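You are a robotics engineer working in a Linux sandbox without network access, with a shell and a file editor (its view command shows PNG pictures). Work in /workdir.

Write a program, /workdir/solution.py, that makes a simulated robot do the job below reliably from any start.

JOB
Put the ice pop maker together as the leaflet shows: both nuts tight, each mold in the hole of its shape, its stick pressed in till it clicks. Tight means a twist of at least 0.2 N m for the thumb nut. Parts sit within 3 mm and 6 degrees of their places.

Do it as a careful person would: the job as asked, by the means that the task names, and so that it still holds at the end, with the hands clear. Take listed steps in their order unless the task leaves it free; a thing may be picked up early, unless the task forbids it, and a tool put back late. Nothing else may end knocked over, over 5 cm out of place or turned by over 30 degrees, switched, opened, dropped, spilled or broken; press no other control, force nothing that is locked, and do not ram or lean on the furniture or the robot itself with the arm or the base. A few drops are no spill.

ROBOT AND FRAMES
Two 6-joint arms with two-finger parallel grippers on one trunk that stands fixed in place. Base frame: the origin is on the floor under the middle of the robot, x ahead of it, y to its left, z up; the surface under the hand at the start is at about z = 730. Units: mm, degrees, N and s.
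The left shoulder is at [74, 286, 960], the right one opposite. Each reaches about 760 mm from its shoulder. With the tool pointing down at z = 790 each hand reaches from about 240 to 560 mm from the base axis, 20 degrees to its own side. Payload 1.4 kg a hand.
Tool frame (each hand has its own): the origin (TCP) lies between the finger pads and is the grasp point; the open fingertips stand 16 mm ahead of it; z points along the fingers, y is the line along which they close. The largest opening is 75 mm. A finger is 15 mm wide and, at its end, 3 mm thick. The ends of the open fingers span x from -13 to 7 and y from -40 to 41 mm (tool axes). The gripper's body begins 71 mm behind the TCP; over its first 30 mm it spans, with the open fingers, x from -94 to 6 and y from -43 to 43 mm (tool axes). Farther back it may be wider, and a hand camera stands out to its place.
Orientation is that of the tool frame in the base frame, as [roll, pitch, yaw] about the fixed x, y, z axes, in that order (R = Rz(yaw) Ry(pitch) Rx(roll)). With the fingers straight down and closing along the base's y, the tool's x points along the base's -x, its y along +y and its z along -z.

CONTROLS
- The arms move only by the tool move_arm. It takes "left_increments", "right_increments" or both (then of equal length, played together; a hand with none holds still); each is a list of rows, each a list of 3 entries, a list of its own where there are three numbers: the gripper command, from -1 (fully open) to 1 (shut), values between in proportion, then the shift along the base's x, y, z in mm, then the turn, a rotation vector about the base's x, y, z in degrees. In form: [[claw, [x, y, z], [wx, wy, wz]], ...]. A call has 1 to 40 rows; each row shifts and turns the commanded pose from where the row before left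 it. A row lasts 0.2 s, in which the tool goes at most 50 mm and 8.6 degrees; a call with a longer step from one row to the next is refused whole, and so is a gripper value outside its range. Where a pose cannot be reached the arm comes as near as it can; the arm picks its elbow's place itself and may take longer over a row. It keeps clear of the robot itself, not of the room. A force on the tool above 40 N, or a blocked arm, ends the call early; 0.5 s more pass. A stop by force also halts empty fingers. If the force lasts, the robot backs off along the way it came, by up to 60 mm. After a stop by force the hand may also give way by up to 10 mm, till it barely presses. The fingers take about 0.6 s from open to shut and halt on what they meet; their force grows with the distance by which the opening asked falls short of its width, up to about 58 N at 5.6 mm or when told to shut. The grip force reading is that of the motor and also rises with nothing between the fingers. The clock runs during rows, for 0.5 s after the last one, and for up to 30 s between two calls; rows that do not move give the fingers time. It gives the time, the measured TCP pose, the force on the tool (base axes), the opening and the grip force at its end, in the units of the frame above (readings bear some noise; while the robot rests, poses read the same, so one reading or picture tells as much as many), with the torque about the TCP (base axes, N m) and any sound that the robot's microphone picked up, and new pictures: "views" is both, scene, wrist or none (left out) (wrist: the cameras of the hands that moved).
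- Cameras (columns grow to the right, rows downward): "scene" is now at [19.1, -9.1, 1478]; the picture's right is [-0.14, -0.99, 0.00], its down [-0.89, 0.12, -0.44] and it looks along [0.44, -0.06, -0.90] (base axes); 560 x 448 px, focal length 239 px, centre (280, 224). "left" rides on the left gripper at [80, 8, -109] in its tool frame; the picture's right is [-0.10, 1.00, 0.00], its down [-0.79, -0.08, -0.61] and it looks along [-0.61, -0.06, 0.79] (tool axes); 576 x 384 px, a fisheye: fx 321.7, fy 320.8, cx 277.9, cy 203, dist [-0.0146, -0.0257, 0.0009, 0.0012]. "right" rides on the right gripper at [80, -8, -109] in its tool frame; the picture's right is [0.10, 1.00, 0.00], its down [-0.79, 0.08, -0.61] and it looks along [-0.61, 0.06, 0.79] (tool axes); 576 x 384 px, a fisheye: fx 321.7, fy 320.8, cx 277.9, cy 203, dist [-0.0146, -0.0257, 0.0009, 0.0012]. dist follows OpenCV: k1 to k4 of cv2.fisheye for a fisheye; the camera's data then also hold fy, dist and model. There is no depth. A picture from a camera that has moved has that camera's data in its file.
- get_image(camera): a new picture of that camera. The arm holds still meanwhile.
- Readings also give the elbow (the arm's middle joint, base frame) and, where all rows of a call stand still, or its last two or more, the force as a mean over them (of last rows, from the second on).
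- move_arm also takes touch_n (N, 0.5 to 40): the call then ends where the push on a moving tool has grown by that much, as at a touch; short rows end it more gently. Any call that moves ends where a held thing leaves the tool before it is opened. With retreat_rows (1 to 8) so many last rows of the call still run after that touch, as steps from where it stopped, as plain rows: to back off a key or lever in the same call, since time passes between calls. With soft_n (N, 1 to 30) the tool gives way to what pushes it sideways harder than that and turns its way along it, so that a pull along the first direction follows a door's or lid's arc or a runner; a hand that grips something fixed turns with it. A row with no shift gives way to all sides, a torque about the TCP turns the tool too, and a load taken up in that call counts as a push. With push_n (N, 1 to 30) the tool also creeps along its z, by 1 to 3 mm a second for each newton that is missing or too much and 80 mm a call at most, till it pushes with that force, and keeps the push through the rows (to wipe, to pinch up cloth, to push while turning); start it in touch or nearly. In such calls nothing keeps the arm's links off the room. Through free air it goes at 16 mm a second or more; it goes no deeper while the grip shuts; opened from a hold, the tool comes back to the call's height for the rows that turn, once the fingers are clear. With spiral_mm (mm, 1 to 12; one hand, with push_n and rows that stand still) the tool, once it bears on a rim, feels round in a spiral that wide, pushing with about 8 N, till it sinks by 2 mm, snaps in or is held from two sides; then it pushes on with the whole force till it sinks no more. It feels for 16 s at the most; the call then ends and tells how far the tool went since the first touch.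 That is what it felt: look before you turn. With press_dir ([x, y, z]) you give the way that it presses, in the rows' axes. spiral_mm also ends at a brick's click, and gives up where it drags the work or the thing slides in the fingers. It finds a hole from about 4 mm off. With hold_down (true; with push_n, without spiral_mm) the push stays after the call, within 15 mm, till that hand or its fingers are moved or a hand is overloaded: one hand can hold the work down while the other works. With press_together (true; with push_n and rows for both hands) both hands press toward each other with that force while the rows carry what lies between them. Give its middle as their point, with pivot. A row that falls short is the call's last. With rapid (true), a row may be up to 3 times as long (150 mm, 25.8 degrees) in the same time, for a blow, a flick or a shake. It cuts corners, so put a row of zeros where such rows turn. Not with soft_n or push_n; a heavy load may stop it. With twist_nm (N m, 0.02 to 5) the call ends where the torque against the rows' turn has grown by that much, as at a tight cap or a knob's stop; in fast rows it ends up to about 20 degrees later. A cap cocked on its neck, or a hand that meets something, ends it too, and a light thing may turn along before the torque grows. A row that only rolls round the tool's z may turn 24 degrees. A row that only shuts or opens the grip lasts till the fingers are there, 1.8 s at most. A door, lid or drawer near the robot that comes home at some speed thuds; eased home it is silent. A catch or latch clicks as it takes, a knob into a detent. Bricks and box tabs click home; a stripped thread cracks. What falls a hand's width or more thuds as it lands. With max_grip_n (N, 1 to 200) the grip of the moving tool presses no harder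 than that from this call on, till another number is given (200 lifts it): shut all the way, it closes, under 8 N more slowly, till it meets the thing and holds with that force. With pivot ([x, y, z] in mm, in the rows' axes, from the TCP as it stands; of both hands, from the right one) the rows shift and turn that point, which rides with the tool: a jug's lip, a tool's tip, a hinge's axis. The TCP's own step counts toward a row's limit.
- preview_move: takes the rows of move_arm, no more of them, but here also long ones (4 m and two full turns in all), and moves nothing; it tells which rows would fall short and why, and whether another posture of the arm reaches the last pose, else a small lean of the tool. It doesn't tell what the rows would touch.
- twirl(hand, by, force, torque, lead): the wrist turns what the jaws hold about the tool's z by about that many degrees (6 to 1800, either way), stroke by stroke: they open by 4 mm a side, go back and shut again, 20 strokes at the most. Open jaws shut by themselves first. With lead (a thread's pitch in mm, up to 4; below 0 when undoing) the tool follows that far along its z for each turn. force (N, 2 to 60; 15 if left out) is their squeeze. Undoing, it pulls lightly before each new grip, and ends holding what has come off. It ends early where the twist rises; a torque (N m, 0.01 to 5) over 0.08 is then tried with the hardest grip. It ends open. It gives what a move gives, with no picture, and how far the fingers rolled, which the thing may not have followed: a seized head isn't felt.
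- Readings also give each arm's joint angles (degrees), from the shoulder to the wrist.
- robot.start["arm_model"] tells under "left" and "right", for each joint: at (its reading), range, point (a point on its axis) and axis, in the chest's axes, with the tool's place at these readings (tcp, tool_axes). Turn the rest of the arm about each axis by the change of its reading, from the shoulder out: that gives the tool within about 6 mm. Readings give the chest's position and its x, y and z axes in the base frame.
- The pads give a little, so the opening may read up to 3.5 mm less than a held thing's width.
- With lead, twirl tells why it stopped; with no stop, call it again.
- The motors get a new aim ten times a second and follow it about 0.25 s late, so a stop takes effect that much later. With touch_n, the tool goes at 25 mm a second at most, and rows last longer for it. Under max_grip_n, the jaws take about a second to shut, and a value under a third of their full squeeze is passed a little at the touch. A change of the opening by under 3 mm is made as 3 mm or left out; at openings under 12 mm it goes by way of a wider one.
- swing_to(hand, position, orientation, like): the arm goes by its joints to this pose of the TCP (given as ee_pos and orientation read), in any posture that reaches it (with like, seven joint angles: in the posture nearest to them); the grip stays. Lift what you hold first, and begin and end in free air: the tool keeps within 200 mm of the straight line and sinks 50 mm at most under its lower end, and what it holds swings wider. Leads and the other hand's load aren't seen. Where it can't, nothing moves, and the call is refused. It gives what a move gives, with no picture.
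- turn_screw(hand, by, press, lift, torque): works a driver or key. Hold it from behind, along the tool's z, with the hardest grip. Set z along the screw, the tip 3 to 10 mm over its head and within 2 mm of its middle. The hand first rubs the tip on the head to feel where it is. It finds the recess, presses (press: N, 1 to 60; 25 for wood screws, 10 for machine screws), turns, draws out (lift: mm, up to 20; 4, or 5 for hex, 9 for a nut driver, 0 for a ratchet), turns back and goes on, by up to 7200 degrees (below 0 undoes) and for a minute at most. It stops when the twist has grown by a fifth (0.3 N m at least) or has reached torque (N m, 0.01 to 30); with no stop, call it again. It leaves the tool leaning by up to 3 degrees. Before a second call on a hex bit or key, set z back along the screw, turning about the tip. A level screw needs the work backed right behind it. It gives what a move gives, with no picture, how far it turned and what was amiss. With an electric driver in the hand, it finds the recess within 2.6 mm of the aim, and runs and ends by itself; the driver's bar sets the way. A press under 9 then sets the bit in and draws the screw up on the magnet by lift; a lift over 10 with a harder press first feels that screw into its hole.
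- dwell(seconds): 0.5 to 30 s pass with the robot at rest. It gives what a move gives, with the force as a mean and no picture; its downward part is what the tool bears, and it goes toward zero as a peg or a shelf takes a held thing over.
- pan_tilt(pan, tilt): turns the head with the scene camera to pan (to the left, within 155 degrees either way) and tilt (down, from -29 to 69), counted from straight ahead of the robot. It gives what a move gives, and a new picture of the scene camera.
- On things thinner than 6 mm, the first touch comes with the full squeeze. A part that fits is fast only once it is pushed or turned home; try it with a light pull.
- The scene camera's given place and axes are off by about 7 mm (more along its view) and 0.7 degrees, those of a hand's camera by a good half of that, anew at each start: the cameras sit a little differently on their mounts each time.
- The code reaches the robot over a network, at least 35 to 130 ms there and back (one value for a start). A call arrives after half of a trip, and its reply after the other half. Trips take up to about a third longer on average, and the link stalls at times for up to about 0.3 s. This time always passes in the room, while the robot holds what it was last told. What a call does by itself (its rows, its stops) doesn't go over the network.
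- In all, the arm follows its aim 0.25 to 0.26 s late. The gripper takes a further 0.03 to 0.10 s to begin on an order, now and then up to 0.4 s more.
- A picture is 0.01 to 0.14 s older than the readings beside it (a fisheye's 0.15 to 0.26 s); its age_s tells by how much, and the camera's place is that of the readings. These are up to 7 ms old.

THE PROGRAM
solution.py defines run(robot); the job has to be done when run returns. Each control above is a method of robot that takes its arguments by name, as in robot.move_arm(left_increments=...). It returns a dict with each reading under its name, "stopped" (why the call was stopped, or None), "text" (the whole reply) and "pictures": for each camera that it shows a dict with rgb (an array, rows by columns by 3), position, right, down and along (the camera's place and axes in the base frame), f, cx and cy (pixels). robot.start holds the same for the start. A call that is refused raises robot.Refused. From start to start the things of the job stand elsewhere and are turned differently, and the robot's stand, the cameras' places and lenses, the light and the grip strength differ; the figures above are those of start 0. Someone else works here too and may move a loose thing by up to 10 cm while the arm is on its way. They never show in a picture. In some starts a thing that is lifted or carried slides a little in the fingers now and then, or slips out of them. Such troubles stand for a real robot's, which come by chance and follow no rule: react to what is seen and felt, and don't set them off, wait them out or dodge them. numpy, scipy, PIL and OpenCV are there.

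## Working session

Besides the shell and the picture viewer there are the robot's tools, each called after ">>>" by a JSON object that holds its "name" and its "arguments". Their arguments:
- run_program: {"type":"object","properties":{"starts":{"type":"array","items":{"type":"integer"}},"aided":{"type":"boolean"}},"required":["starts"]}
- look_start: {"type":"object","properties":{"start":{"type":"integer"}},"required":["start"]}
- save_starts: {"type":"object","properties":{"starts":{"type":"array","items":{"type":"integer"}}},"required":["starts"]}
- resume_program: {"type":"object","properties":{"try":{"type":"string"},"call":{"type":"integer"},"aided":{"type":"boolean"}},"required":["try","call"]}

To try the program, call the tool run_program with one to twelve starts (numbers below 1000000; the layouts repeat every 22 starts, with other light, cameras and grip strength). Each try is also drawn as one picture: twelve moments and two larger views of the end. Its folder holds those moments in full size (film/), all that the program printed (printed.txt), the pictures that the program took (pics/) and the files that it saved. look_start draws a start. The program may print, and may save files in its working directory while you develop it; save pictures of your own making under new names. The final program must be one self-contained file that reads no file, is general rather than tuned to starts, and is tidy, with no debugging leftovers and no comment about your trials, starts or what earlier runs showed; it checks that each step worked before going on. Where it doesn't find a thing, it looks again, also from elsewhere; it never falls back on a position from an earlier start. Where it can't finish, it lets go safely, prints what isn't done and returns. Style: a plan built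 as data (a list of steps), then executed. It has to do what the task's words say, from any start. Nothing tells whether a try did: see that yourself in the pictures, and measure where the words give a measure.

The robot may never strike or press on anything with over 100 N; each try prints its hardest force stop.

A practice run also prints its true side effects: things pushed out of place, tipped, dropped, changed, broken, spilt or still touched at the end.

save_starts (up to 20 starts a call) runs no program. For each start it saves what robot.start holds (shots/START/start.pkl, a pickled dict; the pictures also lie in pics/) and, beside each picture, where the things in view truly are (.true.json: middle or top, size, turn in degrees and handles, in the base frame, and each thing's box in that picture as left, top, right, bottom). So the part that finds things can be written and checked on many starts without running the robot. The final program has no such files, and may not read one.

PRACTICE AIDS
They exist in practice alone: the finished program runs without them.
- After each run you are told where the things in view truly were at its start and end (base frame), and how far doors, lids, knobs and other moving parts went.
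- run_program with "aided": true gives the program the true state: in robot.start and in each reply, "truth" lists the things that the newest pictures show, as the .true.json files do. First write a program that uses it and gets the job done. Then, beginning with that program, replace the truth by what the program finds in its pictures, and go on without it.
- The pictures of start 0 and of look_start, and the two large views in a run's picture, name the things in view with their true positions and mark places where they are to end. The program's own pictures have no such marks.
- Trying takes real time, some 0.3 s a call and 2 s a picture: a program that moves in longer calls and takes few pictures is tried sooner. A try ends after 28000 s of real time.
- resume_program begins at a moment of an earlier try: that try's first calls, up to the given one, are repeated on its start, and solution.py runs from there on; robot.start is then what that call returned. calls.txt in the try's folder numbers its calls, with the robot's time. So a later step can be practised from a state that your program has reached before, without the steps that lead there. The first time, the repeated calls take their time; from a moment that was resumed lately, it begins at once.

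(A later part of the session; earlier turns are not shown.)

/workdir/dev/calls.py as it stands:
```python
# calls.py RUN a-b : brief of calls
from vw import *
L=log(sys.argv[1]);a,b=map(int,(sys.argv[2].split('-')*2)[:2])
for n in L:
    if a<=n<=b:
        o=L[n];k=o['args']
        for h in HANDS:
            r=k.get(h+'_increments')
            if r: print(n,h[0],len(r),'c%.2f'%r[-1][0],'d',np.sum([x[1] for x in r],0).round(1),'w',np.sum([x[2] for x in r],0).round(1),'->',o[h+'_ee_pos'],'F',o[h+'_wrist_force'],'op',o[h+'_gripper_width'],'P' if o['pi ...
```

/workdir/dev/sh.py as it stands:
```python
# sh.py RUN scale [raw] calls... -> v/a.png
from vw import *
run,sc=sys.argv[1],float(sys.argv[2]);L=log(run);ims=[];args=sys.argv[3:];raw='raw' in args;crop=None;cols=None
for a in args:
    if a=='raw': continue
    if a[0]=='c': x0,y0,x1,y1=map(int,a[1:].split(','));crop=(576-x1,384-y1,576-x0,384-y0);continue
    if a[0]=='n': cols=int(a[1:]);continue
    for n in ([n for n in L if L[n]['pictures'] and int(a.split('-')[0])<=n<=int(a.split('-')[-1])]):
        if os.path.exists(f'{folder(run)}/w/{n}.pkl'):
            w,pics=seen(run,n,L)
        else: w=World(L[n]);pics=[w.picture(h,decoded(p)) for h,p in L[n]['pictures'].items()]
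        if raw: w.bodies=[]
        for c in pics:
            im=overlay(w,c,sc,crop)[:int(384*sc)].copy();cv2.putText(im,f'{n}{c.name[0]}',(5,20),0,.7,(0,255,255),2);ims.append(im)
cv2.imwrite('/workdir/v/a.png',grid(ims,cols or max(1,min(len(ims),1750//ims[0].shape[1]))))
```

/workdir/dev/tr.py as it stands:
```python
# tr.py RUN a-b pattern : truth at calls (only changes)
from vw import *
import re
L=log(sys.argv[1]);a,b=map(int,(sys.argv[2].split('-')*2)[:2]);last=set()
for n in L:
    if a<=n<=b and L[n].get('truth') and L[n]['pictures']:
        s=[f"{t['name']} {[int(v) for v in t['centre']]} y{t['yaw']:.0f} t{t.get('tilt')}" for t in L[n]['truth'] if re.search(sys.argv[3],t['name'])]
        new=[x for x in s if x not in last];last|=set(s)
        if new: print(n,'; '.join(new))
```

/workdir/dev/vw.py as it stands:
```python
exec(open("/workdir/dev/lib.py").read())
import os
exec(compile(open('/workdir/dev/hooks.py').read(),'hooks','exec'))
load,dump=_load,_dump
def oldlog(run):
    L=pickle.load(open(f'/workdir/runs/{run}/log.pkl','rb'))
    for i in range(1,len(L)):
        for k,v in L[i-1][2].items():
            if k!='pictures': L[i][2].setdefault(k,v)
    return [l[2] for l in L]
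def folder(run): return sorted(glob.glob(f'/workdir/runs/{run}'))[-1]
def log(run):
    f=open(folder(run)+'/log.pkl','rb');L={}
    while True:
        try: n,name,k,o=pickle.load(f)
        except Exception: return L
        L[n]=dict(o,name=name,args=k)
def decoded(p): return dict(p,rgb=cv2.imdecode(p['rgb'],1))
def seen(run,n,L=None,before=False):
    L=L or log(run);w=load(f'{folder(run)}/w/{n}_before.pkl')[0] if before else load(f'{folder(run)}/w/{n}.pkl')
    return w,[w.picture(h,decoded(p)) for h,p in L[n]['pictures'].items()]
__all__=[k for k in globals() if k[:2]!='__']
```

View /workdir/v/a.png

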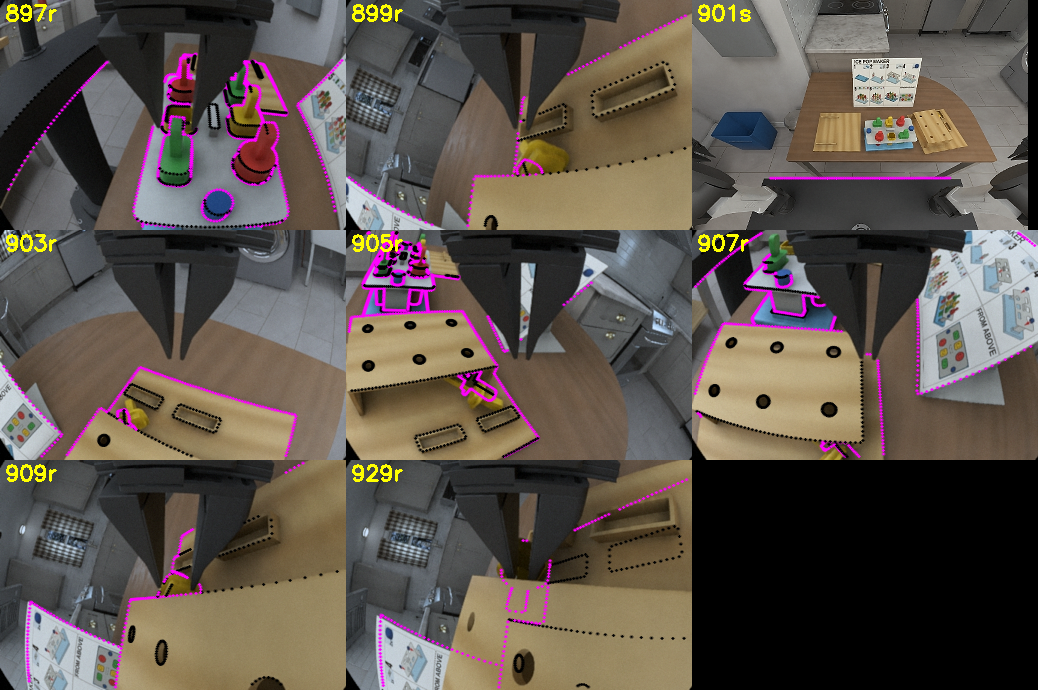

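```bash
cd /workdir; for k in 14; do echo "##### $k"; grep -v ' low \[' runs/029_start$k/out.txt | grep -v 'insert t\|feel_for\|pinch ->' | cut -c1-200 | awk '/^== /{if(bad)printf "%s", blk; blk=""; bad=0} {blk=blk $0 "\n"} /attempt [0-9]|recovering|stand up|thud/{bad=1} END{if(bad)printf "%s", blk}' | head -150; done
```

```text
##### 14
== [78] t=179.0 cpu=30 stand up sticks #0
  [78] pinch round stick at [ 440. -192.  763.] left w10 z2 t61 c12.8 exit [  0. 105.  59.]
stand up sticks, attempt 1: the left hand does not get to the round stick
== [88] t=224.5 cpu=133 stand up sticks #1
  [88] pinch round stick at [ 439. -189.  764.] right w3 z2 t44 c9.9 askew exit [  0. 105.  59.]
stand up sticks, attempt 2: the round stick has moved
== [91] t=267.7 cpu=245 stand up sticks #2
  [91] pinch round stick at [ 435. -187.  763.] right w3 z2 t47 c7.6 askew exit [ 0. 98. 59.]
  [118] take -> sup 0.89/106 off plan [-4.6  0.4  3.2  0.8 13.7  1.2]
  [118] hand_over [434.  39. 966.]
  [121] pinch round stick at [434.  42. 970.] left w11 z82 t70 c1.9 exit None
  [131] hand_over -> sup 0.87/88 off plan [-0.2 -0.1 -0.1  0.1 -0.3 -0.2]
  [140] insert -> [0.8 0.5 0.5]
  [144] set_in -> [ 1.2 -1.1  0.5] sup 0.84/80
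== [619] t=1263.8 cpu=394 plug far round stick #0
  [619] pinch round stick at [ 366. -255.  800.] right w11 z82 t45 c2.0 exit [  0. -49.  59.]
plug far round stick, attempt 1: the square stick is not where it was
  [646] find_again square stick [ 516.  -256.4  800.2] z[-0.01  0.    1.  ] x[-0.  1. -0.] sup 0.04/77
  [654] adopt -> square stick [ 509.1 -279.4  800.7] z[-0.01 -0.01  1.  ] x[-0.13  0.99  0.01] sup 0.70/189
  [654] find_again round stick [ 300.3 -231.2  762.1] z[ 0.17  0.94 -0.28] x[0.04 0.28 0.96] sup 0.10/66
  [662] adopt -> round stick [ 292.7 -285.6  762.4] z[ 0.04  0.95 -0.29] x[-0.03  0.3   0.96] sup 0.83/222
  [662] find_again flat stick [ 515.9 -181.3  800.1] z[-0.01  0.    1.  ] x[ 0. -1.  0.] sup 0.07/53
  [670] adopt -> flat stick [ 499.3 -206.2  799.8] z[-0.01 -0.    1.  ] x[-0.14  0.99  0.  ] sup 0.79/220
  [670] find_again flat stick [ 432.2 -310.9  752.8] z[ 0.89 -0.44  0.09] x[0.45 0.89 0.  ] sup 0.00/4
  [678] adopt -> flat stick [ 435.2 -346.6  751.8] z[ 0.94 -0.32  0.09] x[0.32 0.95 0.01] sup 0.79/287
== [721] t=1462.0 cpu=420 plug far square stick #0
  [721] pinch square stick at [ 509. -280.  800.] right w21 z98 t46 c2.8 exit [ -7. -49.  59.]
plug far square stick, attempt 1: the flat stick is not where it was
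  [750] find_again flat stick [ 499.4 -206.6  800.1] z[-0.01 -0.    1.  ] x[-0.14  0.99 -0.  ] sup 0.02/96
  [758] adopt -> flat stick [ 503.9 -252.   798.9] z[-0.01 -0.01  1.  ] x[-0.02  1.    0.01] sup 0.82/161
  [758] find_again round stick [ 290.1 -302.5  764.7] z[ 0.16  0.94 -0.29] x[0.01 0.29 0.96] sup 0.81/80
  [767] find_again flat stick [ 435.2 -346.6  751.8] z[ 0.94 -0.32  0.09] x[0.32 0.95 0.01] sup 0.02/52
  [775] adopt -> flat stick [ 423.  -383.9  752.3] z[ 0.9  -0.42  0.08] x[ 0.43  0.9  -0.  ] sup 0.53/203
== [1030] t=2033.3 cpu=493 plug near flat stick #0
  [1030] pinch flat stick at [ 423. -384.  752.] right w21 z98 t10 c6.0 askew exit [  0. -14.  59.]
  [1053] take -> sup 0.79/123 off plan [ 3.9 -7.1 -3.   4.6  0.9 -2.6]
  [1079] stopped: stopped in row 5 (right hand): the arm was blocked; the commanded pose is now the measured one
  [1080] drive -> flat stick depth 34 force 18 clicked False
  [1093] stopped: stopped in row 5 (right hand): the arm was blocked; the commanded pose is now the measured one
  [1094] drive -> flat stick depth 42 force 18 clicked False
  [1094] insert -> [ 3.1 33.7  0.5]
  [1096] heard: thud [[0.2, 0.6, -0.4]]
  [1097] heard: thud [[1.9, 0.3, -1.6]]
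plug near flat stick, attempt 1: the flat stick is not where it was
  [1098] find_again flat stick [408.6 -40.3 865.4] z[0.01 0.   1.  ] x[ 0.01  1.   -0.  ] sup 0.00/81
== [1159] t=2292.1 cpu=528 plug near flat stick #1
plug near flat stick, attempt 2: no flat stick is found
== [1205] t=2404.4 cpu=546 plug near flat stick #2
plug near flat stick, attempt 3: no flat stick is found
== [1251] t=2523.1 cpu=563 plug near flat stick #3
plug near flat stick, attempt 4: no flat stick is found
  [1297] adopt -> flat stick [685.3 -87.7 767.3] z[ 0.5   0.83 -0.24] x[ 0.85 -0.41  0.33] sup 0.58/49
== [1297] t=2644.9 cpu=581 plug near flat stick #4
plug near flat stick, attempt 5: no way is found to bring the flat stick to its place
== [1297] t=2644.9 cpu=592 plug near flat stick #5
plug near flat stick, attempt 6: no way is found to bring the flat stick to its place
== [1297] t=2644.9 cpu=602 plug near flat stick #6
plug near flat stick, attempt 7: no way is found to bring the flat stick to its place
```

```bash
cd /workdir; cat > dev/bad.sh <<'EOF'
#!/bin/bash
# bad.sh RUN_startK : blocks of out.txt with trouble
grep -v ' low \[' /workdir/runs/$1/out.txt | grep -v 'insert t\|feel_for\|pinch ->' | sed 's/ z\[[^]]*\] x\[[^]]*\]//' | cut -c1-170 | awk '/^== /{if(bad)printf "%s", blk; blk=""; bad=0} {blk=blk $0 "\n"} /attempt [0-9]|recovering|thud|Traceback/{bad=1} END{if(bad)printf "%s", blk}'
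EOF
chmod +x dev/bad.sh; for k in 6 17 21; do echo "##### $k"; dev/bad.sh 029_start$k | grep -v 'find_again\|adopt'; done
```

```text
##### 6
== [263] t=581.7 cpu=70 screw left nut #0
  [263] nudge nut at [ 315. -372.  748.] right w6 z20 t18 c0.3 exit [ -0. -30.   0.]
screw left nut, attempt 1: the nut had to be pushed into the open
== [516] t=1119.4 cpu=117 place near square mold #0
  [516] pinch square mold at [439. 205. 782.] left w36 z87 t30 c0.2 exit [ 0.  0. 25.]
place near square mold, attempt 1: the square mold is not between the fingers
== [591] t=1241.5 cpu=122 plug far round stick #0
  [591] pinch round stick at [ 439. -275.  800.] right w11 z82 t15 c1.8 exit [ 0. 49. 59.]
plug far round stick, attempt 1: the round stick is not where it was
  [652] stopped: stopped in row 17 (right hand): the held thing left the tool; the commanded pose is now the measured one
  [652] heard: thud [[0.1, -0.8, 0.7]]
While recovering: the round stick has slipped out of the right hand
== [742] t=1594.0 cpu=173 plug far square stick #0
  [742] pinch square stick at [ 365. -239.  800.] right w11 z82 t30 c1.7 exit [-21.  49.  59.]
plug far square stick, attempt 1: the square mold is not where it was
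== [853] t=1875.4 cpu=201 plug far square stick #1
  [853] hand_over [403. 125. 944.]
plug far square stick, attempt 2: the square mold is not where it was
== [1075] t=2316.6 cpu=262 plug near square stick #0
  [1075] pinch square stick at [ 480. -303.  799.] right w11 z82 t15 c1.6 exit [-14. -42.  59.]
plug near square stick, attempt 1: the flat stick is not where it was
##### 17
== [229] t=518.0 cpu=141 screw left nut #0
  [229] pinch nut at [ 186. -393.  746.] right w25 z14 t33 c1.0 exit [  0.   0. 120.]
screw left nut, attempt 1: the nut has moved
== [533] t=1113.6 cpu=170 plug far round stick #0
  [533] pinch round stick at [ 340. -230.  800.] right w11 z82 t15 c1.7 exit [ 0. 49. 59.]
  [557] take -> sup 0.83/92 off plan [ 5.1 -0.8 -3.1 -0.2  3.9 -0.5]
  [572] insert -> [0.7 1.6 0.3]
  [576] set_in -> [0.8 2.2 0.5] sup 0.72/74
  [576] pressing -> right t5 w27.0
plug far round stick, attempt 1: the flat stick is not where it was
== [630] t=1344.5 cpu=225 plug far square stick #0
  [630] pinch square stick at [ 264. -274.  800.] right w11 z82 t15 c1.6 exit [  7. -49.  59.]
plug far square stick, attempt 1: the round stick is not where it was
== [818] t=1696.2 cpu=270 plug near square stick #0
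  [818] pinch square stick at [ 407. -318.  761.] right w11 z100 t1 c5.5 askew exit [  7. -63.  59.]
plug near square stick, attempt 1: the right hand does not get to the square stick
== [829] t=1733.7 cpu=285 plug near square stick #1
  [829] pinch square stick at [ 407. -318.  761.] right w11 z100 t1 c5.0 askew exit [  7. -63.  59.]
plug near square stick, attempt 2: the square stick is not where it was
##### 21
== [567] t=1148.8 cpu=97 plug far round stick #0
  [567] pinch round stick at [ 382. -337.  800.] right w11 z82 t15 c1.8 exit [ 0. 49. 59.]
plug far round stick, attempt 1: the square stick is not where it was
== [795] t=1545.5 cpu=149 plug near round stick #0
  [795] pinch round stick at [ 250. -406.  763.] right w3 z40 t1 c0.4 exit [ 0.  0. 60.]
plug near round stick, attempt 1: the round stick is not where it was
== [821] t=1611.9 cpu=164 plug near round stick #1
  [821] pinch round stick at [ 225. -361.  762.] right w10 z10 t65 c9.4 askew exit [ 0.  0. 45.]
  [831] take -> sup 0.69/46 off plan [-1.   0.3  0.3 -0.1 11.5 -1.1]
  [831] hand_over [ 434.   97. 1020.]
plug near round stick, attempt 2: the right hand finds no free way
== [831] t=1657.2 cpu=201 plug near round stick #2
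  [831] hand_over [390. -25. 989.]
plug near round stick, attempt 3: the right hand finds no free way
  [831] lay_aside round stick [ 224.1 -356.9  807.3] sup 0.69/46
  [831] put_down round stick [380. 124. 790.] [ 0.7  0.5 -0.4]
While recovering: the right hand finds no free way
  [831] lay_aside round stick [ 224.1 -356.9  807.3] sup 0.69/46
  [831] put_down round stick [455. 126. 775.] [ 1.   0.1 -0.2]
While recovering: the right hand finds no free way
  [831] lay_aside round stick [ 224.1 -356.9  807.3] sup 0.69/46
  [831] put_down round stick [345. 165. 775.] [ 0.5  0.8 -0.2]
While recovering: the right hand finds no free way
  [831] lay_aside round stick [ 224.1 -356.9  807.3] sup 0.69/46
  [831] put_down round stick [330. 250. 775.] [ 0.5  0.9 -0.2]
While recovering: the right hand finds no free way
== [831] t=1657.2 cpu=339 plug near round stick #3
  [831] hand_over [ 370.  -93. 1004.]
plug near round stick, attempt 4: the right hand finds no free way
== [831] t=1657.2 cpu=348 plug near round stick #4
  [831] hand_over [ 346.  -64. 1032.]
plug near round stick, attempt 5: the right hand finds no free way
== [831] t=1657.2 cpu=358 plug near round stick #5
  [831] hand_over [ 371.   17. 1053.]
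plug near round stick, attempt 6: the right hand finds no free way
  [831] lay_aside round stick [ 224.1 -356.9  807.3] sup 0.69/46
  [831] put_down round stick [319. 164. 775.] [ 0.5  0.8 -0.2]
While recovering: the right hand finds no free way
  [831] lay_aside round stick [ 224.1 -356.9  807.3] sup 0.69/46
  [831] put_down round stick [326. 240. 775.] [ 0.2  0.9 -0.2]
While recovering: the right hand finds no free way
  [831] lay_aside round stick [ 224.1 -356.9  807.3] sup 0.69/46
  [831] put_down round stick [334. 199. 775.] [ 0.5  0.8 -0.2]
While recovering: the right hand finds no free way
  [831] lay_aside round stick [ 224.1 -356.9  807.3] sup 0.69/46
  [831] put_down round stick [413. 247. 775.] [-0.1  1.  -0.2]
While recovering: the right hand finds no free way
== [884] t=1783.6 cpu=502 plug near square stick #0
  [884] pinch square stick at [ 436. -367.  800.] right w11 z82 t15 c1.8 exit [ -7. -56.  59.]
plug near square stick, attempt 1: the square stick has moved
== [947] t=1873.9 cpu=509 plug near flat stick #0
  [947] nudge flat stick at [ 336. -398.  755.] right w6 z63 t47 c3.4 exit [21. 21.  0.]
plug near flat stick, attempt 1: the flat stick is not where it was
== [957] t=1916.3 cpu=528 plug near flat stick #1
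  [957] pinch flat stick at [ 318. -429.  755.] right w3 z24 t90 c10.2 askew exit [ -7. -21.  59.]
  [981] take -> sup 0.77/93 off plan [-1.6  0.1  6.1  0.6  2.8 -0.2]
  [981] hand_over [450. -65. 957.]
  [983] pinch flat stick at [451. -71. 961.] left w11 z82 t82 c2.3 exit None
  [993] hand_over -> sup 0.84/73 off plan [-1.3 -0.8 -1.4  0.6 -1.  -0.1]
plug near flat stick, attempt 2: the rack is not where it was
== [1003] t=2024.2 cpu=555 plug near flat stick #2
plug near flat stick, attempt 3: the rack is not where it was
  [1006] lay_aside flat stick [ 367.3 -155.7  906. ] sup 0.85/70
  [1006] put_down flat stick [ 283. -119.  730.] [0. 0. 1.]
  [1014] put_down -> flat stick [ 283.9 -118.9  784.4] sup 0.85/97
```

```bash
cd /workdir; cat src/m_fitting.py
```

```text
# ------------------------------------------------------------------ fitting the parts

SEATED, SETTLING = np.array([0.6, 0.6, 0.4, 0.6, 0.6, 1.5]), np.array([1.5, 1.5, 2.5, 1.5, 1.5, 1.5])
NUT_OPENING, TIGHT = 40.0, 0.33


class Fitter(Handler):
    """Puts parts into their seats, screws them on and presses them home."""

    def feel_for(self, body, height):
        """Circles ever wider with a held thing that bears on a rim, until its middle sinks below a height."""
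        hand = body.arm.hand
        aim, circle = self.aims[hand], rot(Z, range(0, 360, 30)) @ X
        for radius in (4, 5.5, 7, 8.5, 10):
            self.steer(hand, [shifted(aim, radius * way) for way in circle], 8, 8, 0)
            if body.centre[2] < height:
                break
        self.steer(hand, [aim], 8, 8)

    def insert(self, body, seat, T):
        """Lowers a held part into its seat, past each rim on the way, and keeps hold of it."""
        hand = body.arm.hand

        def over(height):
            return shifted(seat.parent.T @ T, height * Z)

        def level(height):
            return apply(over(height), body.shape.centre)[2]

        self.travel(hand, over(seat.gates[0][0] + 14) @ invert(body.grip))
        for gate, play in seat.gates:
            past, deep = gate - min(gate / 2, 7), gate - min(gate + 1, 12)
            for attempt in range(6):
                if attempt or body.centre[2] > level(gate + 20):
                    self.line_up(body, over(gate + 9), 2)
                self.check_hold(body)
                astray = CHANCE.normal(size=3) * (1, 1, 0) * 0.4 * attempt
                self.line_up(body, shifted(over(gate + 3), astray), play, seat.gates[0][0] - gate)
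                ease = self.strain(hand) + 4
                self.sink(body, shifted(over(deep), astray), ease)
                if body.centre[2] > level(past):
                    self.feel_for(body, level(gate - 3))
                    self.sink(body, shifted(body.T, (level(deep) - body.centre[2]) * Z), ease)
                if body.centre[2] < level(past):
                    break
                self.world.jolt(body.arm)
                self.world.loosen([seat.parent], SEATED)
                self.world.loosen([body], 2 * SLIP, body.arm.T[:3, :3], apply(body.arm.T, PAD))
                self.lower(hand, -10)
            else:
                raise Failure(f"the {body.kind} does not go in")
        if seat.force:
            self.line_up(body, over(WAIST + 4), 2)
            return self.wedge(body, seat, over)
        if gate > 25:
            self.line_up(body, over(6), 2, tries=1)
        self.sink(body, shifted(body.T, (level(-4) - body.centre[2]) * Z), ease)
        if body.centre[2] > level(4) and family(body.kind) != "stick":
            self.feel_for(body, level(3))

    def inward(self, stick):
        """The way to push on a stick: down, and a little toward the plate's middle lest the assembly tip."""
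        plate = self.world.one("plate")
        return unit(-0.18 * plate.T[:3, 1] * np.sign(apply(invert(plate.T), stick.centre)[1]) - Z)

    def drive(self, body, hand, way, depth, forces):
        """Pushes the tool down by a depth, harder while it is held up, unless a thing clicks; gives the last force."""
        arm, start, touch = self.arms[hand], self.aims[hand], self.arms[hand].reading[:3, 3]
        gone, stage = 0.0, 0
        for _ in range(50):
            force = forces[stage]
            aim = links(hand, straining(hand, shifted(start, -(gone + 4) * Z), force * way))[0]
            through, way_gone = self.steer(hand, [aim], 7, 2, 2), touch - arm.reading[:3, 3]
            stage = max(stage + int(way_gone[2] < gone + 2.5) - int(way_gone[2] > gone + 6), 0)
            gone = way_gone[2]
            if body.clicked or not through or gone > depth or stage == len(forces) or norm(way_gone[:2]) > 12:
                break
        self.steer(hand, [shifted(start, -gone * Z)], 20, 5)
        self.world.jolt(arm)
        self.world.shake()
        return force

    def wedge(self, stick, seat, over):
        """Pushes a held stick into a mold that grips its blade, with a look before and another on the way."""
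        hand = stick.arm.hand
        for goal in (11, -8):
            self.look(hand)
            height = misfit(stick, seat)[1]
            if not stick.clicked:
                self.line_up(stick, over(min(height, WAIST)), 1.0, CAP, 3)
                self.drive(stick, hand, self.inward(stick), height - goal, np.arange(0, seat.force + 1, 2))

    def set_in(self, body, seat, T):
        """Puts a held part into its seat, lets go of it and makes sure that it sits there."""
        world, hand = self.world, body.arm.hand
        self.insert(body, seat, T)
        self.lower(hand, 0)
        self.let_go(hand)
        world.loosen([body], SETTLING)
        world.shake(0.5)
        self.look(hand)
        margin = 2 if seat.parent.kind == "rack" else 1
        if not sits(body, seat, margin):
            world.loosen([body], 2 * SETTLING)
            self.scan(hand, apply(body.T, body.shape.skin(120)[0]), 2, near=170, flattest=75)
        self.expect_no_surprise()
        if not sits(body, seat, margin):
            raise Failure(f"the {body.kind} does not sit in its place")
        if family(body.kind) != "stick":
            T = seat.parent.T @ T
            world.tie(body, T, seat.parent, SEATED, T[:3, :3], T[:3, 3])

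    def lay_aside(self, body):
        """Frees the hand that holds a thing; a stick goes into the rack if it can."""
        for seat in rack_seats(self.world) if family(body.kind) == "stick" and not body.doubted else ():
            leg = Planner(self.world, body).leg(seat)
            if leg and leg.to == "seat":
                return self.set_in(body, seat, leg.T)
        return super().lay_aside(body)

    def twist_nut(self, hand, stand, degrees, press=0.0, **options):
        """Turns the tool clockwise about a stud, pressing down by so much for all but the last of the way."""
        T, turns = self.arms[hand].T, np.linspace(0, degrees, 1 + math.ceil(degrees / 8))[1:]
        about = stand.T @ turned(np.zeros(3), -turns) @ invert(stand.T)
        sunk = press * (turns < degrees - 20)
        return self.follow(hand, shifted(about @ T, -sunk[:, None] * Z), 8.5, **options)

    def start_nut(self, nut, seat):
        """Sets a held nut on its stud and gives it the first turn."""
        hand, stand = nut.arm.hand, seat.parent
        poses = sweep(self.world, hand, stand)
        self.insert(nut, seat, turned(NUT_STARTS * Z, azimuth((invert(stand.T) @ poses[1] @ nut.grip)[:3, 0])))
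        self.twist_nut(hand, stand, 4 * len(poses) - 12, twist_nm=0.2)
        self.lower(hand, 0)
        self.world.jolt(nut.arm)
        self.world.pass_to(nut, None)
        self.world.put(nut, stand.T @ pose(at=NUT_STARTS * Z), SEATED)

    def regrip_nut(self, hand, poses, index, force):
        """Opens the fingers round a nut, rolls them to one of the poses of the sweep and shuts them again."""
        arm = self.arms[hand]
        self.open_to(hand, NUT_OPENING)
        now = (poses[:, :3, 0] @ arm.T[:3, 0]).argmax()
        way = np.linspace(now, index, 1 + math.ceil(abs(now - index) / 4)).round().astype(int)
        self.follow(hand, poses[way], 20, rapid=True)
        self.settle(hand, poses[index], 1.5, 1.5, 2)
        self.open_to(hand, 0, max_grip_n=force)
        if not 21 < arm.opening < 30:
            raise Failure("the nut is not between the fingers")

    def tighten(self, hand, stand, poses):
        """Turns a nut on in small steps with a hard grip; tells whether the twist has risen far enough."""
        self.regrip_nut(hand, poses, max(len(poses) // 2 - 10, 0), 200)
        torques = [0.0]
        while len(torques) < 24 and min(torques[-2:]) < TIGHT and torques[-1] < TIGHT + 0.09:
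            self.twist_nut(hand, stand, 3)
            torques.append(self.reply[hand + "_torque"][2])
        self.relax(hand)
        return np.sort(torques)[-3:].mean() > TIGHT - 0.05

    def screw_down(self, nut, seat, hand):
        """Turns a nut that sits on its stud, stroke by stroke, until it is tight."""
        world, arm, stand = self.world, self.arms[hand], seat.parent
        poses = sweep(world, hand, stand)
        if norm(arm.T[:3, 3] - poses[0, :3, 3]) > 10:
            self.reach(nut, hand, invert(nut.T) @ poses[0], NUT_OPENING)
        for _ in range(10 + 900 // len(poses)):
            self.regrip_nut(hand, poses, 0, 15)
            if self.twist_nut(hand, stand, 4 * len(poses) - 8, 3, twist_nm=0.15):
                continue
            self.open_to(hand, NUT_OPENING)
            world.shake()
            world.put(nut, stand.T @ pose(at=(NUT_ENDS + 1.5) * Z), np.array([1, 1, 2.5, 1, 1, 1]))
            self.look(hand)
            poses = sweep(world, hand, stand)
            if apply(invert(stand.T), nut.T[:3, 3])[2] < NUT_ENDS + 3 and self.tighten(hand, stand, poses):
                self.let_go(hand)
                world.shake(2)
                self.look(hand)
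                return
        raise Failure("the nut does not come tight")

    def pressing(self, body, sites, force):
        """The best hand, pose in a thing's frame and opening with which the fingertips bear on one of some sites."""
        options, tips = [], block((-4.5, 5.8), (0,), FINGERTIP[2:])
        for (point, axis, opening, cost), side, lean in itertools.product(sites, (1, -1), range(-40, 41, 5)):
            along_fingers = rot(axis, lean) @ -Z
            R = np.c_[np.cross(side * axis, along_fingers), side * axis, along_fingers]
            lowest = min(tips @ R.T, key=lambda tip: tip[2]) if lean else R @ FINGERTIP
            options.append((pose(R, point - lowest), opening, cost + (lean / 40) ** 2))
        every = Grasps(*map(np.array, zip(*options)))
        poses, best = body.T @ every.poses, (np.inf,)
        for hand in HANDS:
            space = Space(self.world, hand, [body], alone=True)
            costs = hardship(space, [backed(poses, distance) for distance in (0, 25, STAND_OFF)], every.widths)
            costs += every.costs + yielding(hand, poses, force) + self.whim * CHANCE.random(len(costs))
            if costs.min() < best[0]:
                best = costs.min(), hand, every.poses[costs.argmin()], every.widths[costs.argmin()]
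        if len(best) == 1:
            raise Failure(f"no hand can press on the {body.kind}")
        return best[1:]

    def press(self, body, sites, way, height, forces):
        """Pushes with the fingertips on a thing that has so far still to go; gives the last force."""
        hand, local, opening = self.pressing(body, sites, forces[-1] * way)
        world, arm = self.world, self.arms[hand]
        self.reach(body, hand, shifted(local, 4 * Z), opening)
        self.lower(hand, 4)
        force = self.drive(body, hand, way, height + 14, forces)
        body.T = shifted(body.T, -np.clip((body.T @ local - arm.T)[2, 3], 0, height) * Z)
        self.slide(hand, backed(arm.T, STAND_OFF), pace=8)
        world.shake(1.5)
        world.loosen([body], np.array([0.5, 0.5, 2, 1, 1, 1]))
        self.look(hand)
        return force

    def press_home(self, stick, seat):
        """Pushes on a stick's cap at both sides of the handle until it clicks."""
        sites, height = [((CAP + 4) * Z, X, 27, 0), ((CAP + 4) * Z, Y, 17, 1)], max(misfit(stick, seat)[1], 0)
        forces = (6, 12, 17, 21, 25, 29, 33, 37) if height < 8 else (*range(0, 20, 2), 22, 26, 30, 34)
        force = self.press(stick, sites, self.inward(stick), height, forces)
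        if not stick.clicked and (misfit(stick, seat)[1] > 0.8 or force < 29):
            raise Failure(f"the {stick.kind} does not click")

    def straighten(self):
        """Presses the plate level again, if the stands have rocked in their sockets and stuck there."""
        base, plate = self.world.one("base"), built_in(self.world, "plate", "top")
        for ends in ((1, -1), (1,), (-1,), ()):
            rise = plate.T[:3, 1] @ base.T[:3, 2]
            if abs(rise) < 2.2 * RAD:
                return
            sites = [(np.array([end * 112, 25 * np.sign(rise), PLATE_TOP]), axis, 3, 0)
                     for end in ends for axis in rot(Z, range(0, 180, 30)) @ X]
            if sites:
                self.press(plate, sites, -Z, 0, (8, 16, 22))
        raise Failure("the plate does not lie level")
```

```bash
cd /workdir/dev; python3 calls.py 029_start16 383-402 | cut -c1-200; python3 calls.py 029_start6 517-530 | cut -c1-200;  python3 calls.py 029_start14 1054-1098 | cut -c1-170
```

```text
383 l 28 c0.03 d [-285.8  555.3  179.1] w [  9.6  31.5 141.4] -> [185.3, 501.6, 1059.7] F [0.8, 0.2, -0.9] op 36.3   
384 r 30 c-0.68 d [ 205.2  597.5 -167.7] w [  1.7  -4.9 123.9] -> [392.9, 95.1, 895.7] F [-2.8, -3.5, -1.9] op 63.4   
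385 r 1 c-0.68 d [0. 0. 0.] w [0. 0. 0.] -> [392.6, 95.4, 896.0] F [-1.7, -1.7, -0.9] op 63.4 P  
386 r 4 c-0.68 d [ -0.7   7.  -27.3] w [-0.3  0.7 -0.3] -> [392.3, 102.2, 870.9] F [-0.3, 0.0, 0.4] op 63.4   
387 r 2 c-0.68 d [ 1.7  1.4 -4.6] w [-0.2 -0.1 -0.5] -> [392.8, 103.4, 863.8] F [-2.3, -1.9, 0.4] op 63.4   
388 r 7 c-0.68 d [  2.3   5.6 -26.1] w [-0.1 -0.2 -0.1] -> [395.8, 109.2, 841.4] F [-0.1, -0.6, 1.3] op 63.4   
389 r 2 c1.00 d [0. 0. 0.] w [0. 0. 0.] -> [395.6, 108.1, 836.8] F [-0.2, 0.0, -0.9] op 45.5   
390 r 1 c1.00 d [ 2.2 -2.   0.7] w [ 0.  -0.4  0.8] -> [397.1, 107.1, 837.2] F [4.7, 5.1, 1.0] op 45.5   
391 r 2 c-0.59 d [0. 0. 0.] w [0. 0. 0.] -> [396.9, 106.8, 836.7] F [-0.6, 0.1, 0.1] op 59.4   
392 r 15 c-0.59 d [ -7.1 -23.6  90.6] w [ 0.3 -0.2 -0.1] -> [390.4, 83.8, 924.1] F [-0.3, 0.8, 0.2] op 59.4   
393 r 7 c-0.68 d [ 14.4  -7.8 -37.8] w [14.7 -4.6 29.9] -> [404.2, 75.5, 887.4] F [1.9, 1.8, 0.1] op 63.4   
394 r 1 c-0.68 d [0. 0. 0.] w [0. 0. 0.] -> [404.2, 75.4, 887.4] F [1.9, 1.2, 0.8] op 63.4 P  
395 r 4 c-0.68 d [ -2.7  16.2 -19.5] w [ 0.8 -0.1  2.9] -> [402.2, 89.4, 873.5] F [-1.8, -2.4, -0.5] op 63.4   
396 r 2 c-0.68 d [-1.7  2.6 -8.7] w [-0.7  0.6 -0.5] -> [400.5, 92.2, 862.7] F [-1.4, -1.7, 0.3] op 63.4   
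397 r 6 c-0.68 d [ -1.8  13.4 -21. ] w [ 0.  -0.1 -0.5] -> [398.3, 107.1, 843.6] F [1.2, -0.3, -0.2] op 63.4   
398 r 2 c-0.68 d [ 2.1 -4.7 -1.1] w [-0.3  0.  -0.3] -> [400.2, 105.2, 843.5] F [0.3, -0.2, 0.8] op 63.4   
399 r 2 c1.00 d [0. 0. 0.] w [0. 0. 0.] -> [399.6, 103.2, 840.2] F [-1.1, -0.6, 0.3] op 45.5   
400 r 1 c1.00 d [ 0.9 -1.   0.9] w [ 0.3 -0.4  0.7] -> [400.5, 102.5, 840.7] F [-1.0, -0.5, 0.0] op 45.5   
401 r 2 c-0.59 d [0. 0. 0.] w [0. 0. 0.] -> [400.0, 101.9, 838.7] F [-0.7, 0.2, 0.0] op 59.4   
402 r 9 c-0.59 d [ 0.9 -1.1 53.4] w [ 0.2 -0.2  0. ] -> [401.4, 101.4, 890.5] F [2.0, 2.9, -0.4] op 59.4   
517 l 12 c-0.57 d [ 53.5 213.1 -20.4] w [-20.8   0.6 -62.8] -> [441.7, 233.6, 878.1] F [3.5, 0.3, 0.4] op 59.2   
518 l 1 c-0.57 d [0. 0. 0.] w [0. 0. 0.] -> [441.5, 233.5, 877.9] F [1.1, 0.2, -0.4] op 59.2 P  
519 l 4 c-0.57 d [ -0.8 -12.9 -23.6] w [ 0.5 -0.5  0.2] -> [441.4, 221.4, 859.4] F [0.5, -0.1, 0.0] op 59.2   
520 l 2 c-0.57 d [-0.  -3.2 -8.3] w [0.4 0.2 0.3] -> [441.3, 218.5, 851.4] F [0.7, 0.8, 1.0] op 59.2   
521 l 7 c-0.57 d [ -0.4 -12.7 -23. ] w [0.4 0.1 0.2] -> [440.4, 205.3, 828.7] F [0.0, 0.3, 0.4] op 59.2   
522 l 2 c1.00 d [0. 0. 0.] w [0. 0. 0.] -> [439.7, 205.8, 825.5] F [0.4, 0.6, 0.2] op 42.9   
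523 l 1 c1.00 d [1.2 0.6 3.6] w [-0.7 -0.  -0. ] -> [438.9, 206.4, 826.8] F [-1.4, -0.5, 0.3] op 42.9   
524 l 2 c-0.52 d [0. 0. 0.] w [0. 0. 0.] -> [440.1, 205.8, 828.6] F [-1.8, 1.3, -0.4] op 56.9   
525 l 9 c-0.52 d [ 3.1  0.4 54.9] w [-0.1 -0.6  0.1] -> [442.7, 206.1, 879.7] F [-3.4, 0.2, -1.5] op 56.9   
526 l 16 c-0.57 d [-32.8  -4.6  -2.4] w [  9.7 -12.   89.2] -> [411.8, 201.5, 880.5] F [-0.5, -0.5, 0.8] op 60.0   
527 l 1 c-0.57 d [0. 0. 0.] w [0. 0. 0.] -> [411.6, 201.0, 880.5] F [0.8, -0.1, -0.1] op 60.0 P  
528 l 4 c-0.57 d [  9.5   1.4 -24. ] w [0.6 0.2 0.9] -> [420.8, 200.9, 860.3] F [0.2, 0.8, 0.0] op 60.0   
529 l 2 c-0.57 d [ 5.5  0.2 -5.3] w [-0.1 -0.  -0.2] -> [423.5, 203.0, 852.6] F [-1.5, -0.2, -0.2] op 60.0   
530 l 7 c-0.57 d [ 14.9  -1.7 -21.1] w [-0.3 -0.4 -0.6] -> [439.0, 201.2, 831.7] F [-0.9, -0.2, 0.2] op 60.0   
1054 r 28 c1.00 d [-53.3 372.3 111.5] w [-10.9 -72.1  64.5] -> [400.8, -39.0, 946.9] F [-1.3, -1.3, 0.8] op 21.2   
1055 r 1 c1.00 d [0. 0. 0.] w [0. 0. 0.] -> [400.8, -39.0, 947.0] F [-0.3, -0.8, 0.2] op 21.2 P  
1056 r 4 c1.00 d [  4.8  -3.1 -13.3] w [ 2.1 -5.2 -1.2] -> [409.1, -37.5, 936.0] F [0.1, 0.0, 0.6] op 21.2   
1057 r 2 c1.00 d [-1.9 -0.5  3.4] w [ 0.1 -0.2  0.1] -> [408.4, -38.8, 936.2] F [-1.3, -1.6, 1.0] op 21.2   
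1058 r 2 c1.00 d [-0.6  1.6  2.7] w [ 0.4 -0.2  0.2] -> [407.3, -38.0, 937.0] F [-0.2, 0.6, -0.9] op 21.2   
1059 r 7 c1.00 d [  1.3  -2.  -13.2] w [-0.1  0.6 -0. ] -> [407.6, -38.7, 929.2] F [0.7, 0.6, 0.4] op 21.2   
1060 r 12 c1.00 d [ 3.5 -2.   0. ] w [0. 0. 0.] -> [409.7, -43.6, 925.7] F [-0.7, -0.1, -1.2] op 21.1   
1061 r 2 c1.00 d [-3.5  2.   0. ] w [0. 0. 0.] -> [407.8, -42.4, 926.0] F [0.6, -0.7, -0.9] op 21.1   
1062 r 4 c1.00 d [-1.  -1.1 -6.2] w [-0.4  0.3 -0. ] -> [407.4, -41.1, 922.0] F [-0.1, 0.3, 0.4] op 21.1   
1063 r 3 c1.00 d [-0.3  4.2 -5.3] w [ 0.2 -0.4  0.1] -> [407.1, -38.5, 916.4] F [-0.2, -0.6, 0.6] op 21.1   
1064 r 2 c1.00 d [0.6 1.3 3.8] w [ 0.4 -0.4 -0. ] -> [407.1, -37.6, 917.0] F [-0.1, 0.1, -0.5] op 21.1   
1065 r 1 c1.00 d [0. 0. 0.] w [0. 0. 0.] -> [407.1, -37.6, 917.0] F [0.7, -1.0, -0.1] op 21.1 P  
1066 r 3 c1.00 d [-3.4 -1.7 -7.9] w [-0.9  0.1  0.2] -> [405.2, -37.7, 912.7] F [1.0, 0.0, 0.6] op 21.1   
1067 r 2 c1.00 d [ 1.  -0.7  1.9] w [ 0.3 -0.3  0.1] -> [405.1, -38.9, 912.4] F [-0.6, 0.4, -0.3] op 21.1   
1068 r 2 c1.00 d [1.8 0.7 2.6] w [ 0.6 -0.1 -0.1] -> [405.8, -39.3, 912.5] F [-0.3, -0.9, 0.4] op 21.1   
1069 r 3 c1.00 d [-0. -0. -4.] w [-0.  0.  0.] -> [406.1, -37.5, 911.8] F [-0.8, -0.5, 0.1] op 21.1   
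1070 r 5 c1.00 d [ -3.8  -4.6 -14. ] w [-2.4  2.   0.2] -> [404.5, -39.6, 906.7] F [0.1, -1.0, -0.6] op 21.1   
1071 r 3 c1.00 d [-0. -0. -5.] w [ 0. -0.  0.] -> [405.6, -39.7, 906.1] F [-0.7, -1.0, 3.7] op 21.1   
1072 r 5 c1.00 d [ -4.2  -5.1 -13.5] w [-2.4  2.   0.2] -> [406.0, -40.3, 905.3] F [-1.6, 0.1, 4.9] op 21.1   
1073 r 5 c1.00 d [ -4.6  -5.5 -13.3] w [-2.4  2.   0.2] -> [405.9, -40.2, 904.7] F [-2.3, -1.0, 6.5] op 21.1   
1074 r 5 c1.00 d [ -4.9  -6.  -12.8] w [-2.4  2.   0.2] -> [406.4, -39.7, 904.1] F [-4.7, -1.3, 9.5] op 21.1   
1075 r 5 c1.00 d [ -5.3  -6.4 -12.4] w [-2.4  2.   0.2] -> [406.4, -39.7, 903.1] F [-3.1, -1.0, 10.9] op 21.1   
1076 r 5 c1.00 d [ -5.7  -6.8 -12.3] w [-2.3  2.   0.2] -> [406.5, -39.9, 902.3] F [-4.3, -0.1, 12.2] op 21.1   
1077 r 5 c1.00 d [ -6.   -7.1 -11.7] w [-2.3  2.   0.2] -> [406.1, -40.4, 901.6] F [-3.7, -0.8, 14.6] op 21.1   
1078 r 5 c1.00 d [ -6.3  -7.5 -11.1] w [-2.3  2.1  0.2] -> [406.5, -40.2, 901.1] F [-5.4, -0.6, 16.0] op 21.1   
1079 r 5 c1.00 d [ -6.6  -7.8 -10.4] w [-2.3  2.1  0.2] -> [410.3, -37.8, 911.6] F [-0.1, -0.4, 1.1] op 21.1   stopped in row 5 (right hand):
1080 r 2 c1.00 d [-1.6  0.6  8.5] w [0.1 1.1 1.1] -> [405.6, -40.2, 906.8] F [-0.7, 0.4, -0.5] op 21.1   
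1081 r 1 c1.00 d [0. 0. 0.] w [0. 0. 0.] -> [405.6, -40.2, 906.8] F [0.2, -0.2, -0.4] op 21.1 P  
1082 r 2 c1.00 d [ 2.   1.1 -4.9] w [ 1.3  0.2 -0.7] -> [406.9, -39.6, 906.0] F [-1.7, -0.6, 1.8] op 21.1   
1083 r 2 c1.00 d [-0.3  1.3 -0.6] w [ 0.1  0.1 -0. ] -> [407.5, -38.2, 905.8] F [-1.5, -1.4, 1.3] op 21.1   
1084 r 3 c1.00 d [ 0.  0. -4.] w [0. 0. 0.] -> [408.7, -37.4, 905.4] F [-0.7, -1.3, 3.0] op 21.1   
1085 r 5 c1.00 d [ -3.8  -4.7 -13.6] w [-2.4  2.   0.2] -> [409.8, -37.4, 905.1] F [-1.5, -1.5, 4.5] op 21.1   
1086 r 5 c1.00 d [ -4.2  -5.1 -13.2] w [-2.4  2.   0.2] -> [409.7, -37.3, 904.6] F [-2.4, -0.5, 6.1] op 21.1   
1087 r 5 c1.00 d [ -4.6  -5.6 -13.1] w [-2.4  2.   0.2] -> [409.9, -37.2, 903.9] F [-4.0, -1.5, 8.8] op 21.1   
1088 r 5 c1.00 d [ -5.   -6.  -12.9] w [-2.4  2.   0.2] -> [409.5, -37.0, 903.4] F [-2.6, -1.2, 10.0] op 21.1   
1089 r 5 c1.00 d [ -5.3  -6.4 -12.3] w [-2.4  2.   0.2] -> [409.7, -37.2, 901.9] F [-4.8, -0.3, 12.0] op 21.1   
1090 r 5 c1.00 d [ -5.7  -6.8 -12.8] w [-2.3  2.   0.2] -> [410.0, -37.5, 901.3] F [-5.4, -1.1, 14.0] op 21.1   
1091 r 5 c1.00 d [ -6.   -7.2 -11.5] w [-2.3  2.   0.2] -> [410.2, -37.6, 900.7] F [-5.0, -1.3, 16.9] op 21.1   
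1092 r 5 c1.00 d [ -6.3  -7.5 -11. ] w [-2.3  2.1  0.2] -> [410.1, -38.0, 899.3] F [-4.7, -1.1, 17.5] op 21.1   
1093 r 5 c1.00 d [ -6.6  -7.9 -11.2] w [-2.3  2.1  0.2] -> [413.6, -34.9, 910.8] F [-0.9, -0.1, 1.3] op 21.1   stopped in row 5 (right hand):
1094 r 2 c1.00 d [-3.2  0.1  8.8] w [0.6 1.6 1.4] -> [409.0, -37.1, 906.3] F [0.5, 1.0, 0.0] op 21.1   
1095 r 2 c1.00 d [0. 0. 0.] w [0. 0. 0.] -> [409.0, -37.1, 906.3] F [-0.1, 0.9, -1.2] op 21.1   
1096 r 2 c0.14 d [0. 0. 0.] w [0. 0. 0.] -> [407.7, -37.6, 904.0] F [0.2, 0.6, -0.4] op 32.1  thud 
1097 r 8 c0.14 d [-52.5  -4.7   2.7] w [-0.9  1.   0.1] -> [356.0, -43.2, 905.7] F [1.9, 0.3, -1.6] op 32.1  thud 
1098 r 1 c0.14 d [0. 0. 0.] w [0. 0. 0.] -> [356.0, -43.2, 905.7] F [0.6, 0.3, -0.6] op 32.1 P  
```

```bash
cd /workdir/dev; python3 sh.py 029_start14 0.6 n3 1031-1098; python3 tr.py 029_start14 1030-1100 'flat' | cut -c1-200
```

```text
1030 flat mold [490, 98, 797] y-89 t0; flat mold [407, -36, 797] y-89 t0; flat pop stick [490, 98, 834] y-90 t1
1033 flat pop stick [422, -383, 752] y65 t85
1053 flat pop stick [425, -395, 802] y50 t81
1098 flat mold [406, -36, 797] y-89 t0
```

View /workdir/v/a.png

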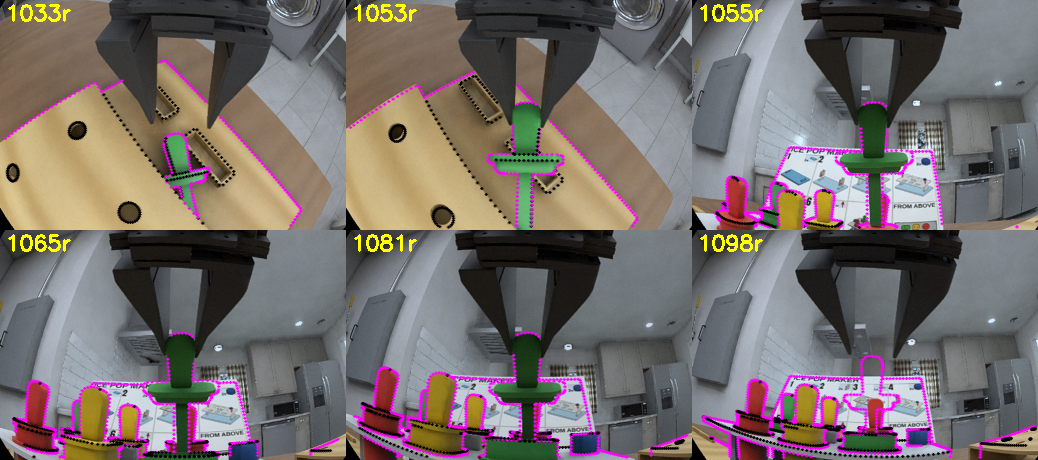

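```bash
cd /workdir/dev; sed -n 1,101p ../src/b_things.py | grep -n 'CAP\|MOLD_TOP\|PLUG\|COLLAR' | cut -c1-220; python3 sh.py 029_start14 1.6 raw c160,130,440,384 n3 1065 1081 1098; grep ' low \[' ../runs/029_start14/out.txt | awk -F'[][]' '$2>1053 && $2<1100' | cut -c1-200 | head -30
```

```text
8:COLLAR, MOLD_TOP, PLUG, CAP, STICK_TOP, NUT_TOP = 72.2, 89.0, 55.4, 62.4, 108.0, 18.5
23:    solids = [loft(form, (-4.6, 0), (0, COLLAR)), loft(form, (0, COLLAR), (0, MOLD_TOP)),
24:              loft(form, (4, COLLAR), (4, COLLAR + 2.7))]
25:    return Shape(FORMS[form][0], solids, rims=[section(form, -2.1, MOLD_TOP)])
29:    outline = [(7.6, CAP + 4)] + [(2.8 + 7.8 * math.cos(a), 99.9 + 7.8 * math.sin(a))
32:    plug = loft(form, (-4.7, PLUG), (-3, PLUG + 2.5), (-3, CAP))
33:    return Shape(FORMS[form][0], [slab(10, 3, 0, PLUG), plug, loft(form, (2, CAP), (2, CAP + 4)), handle])
  [1065] low ['flat stick 0.30/81']
  [1098] low ['flat stick 0.00/81?']
```

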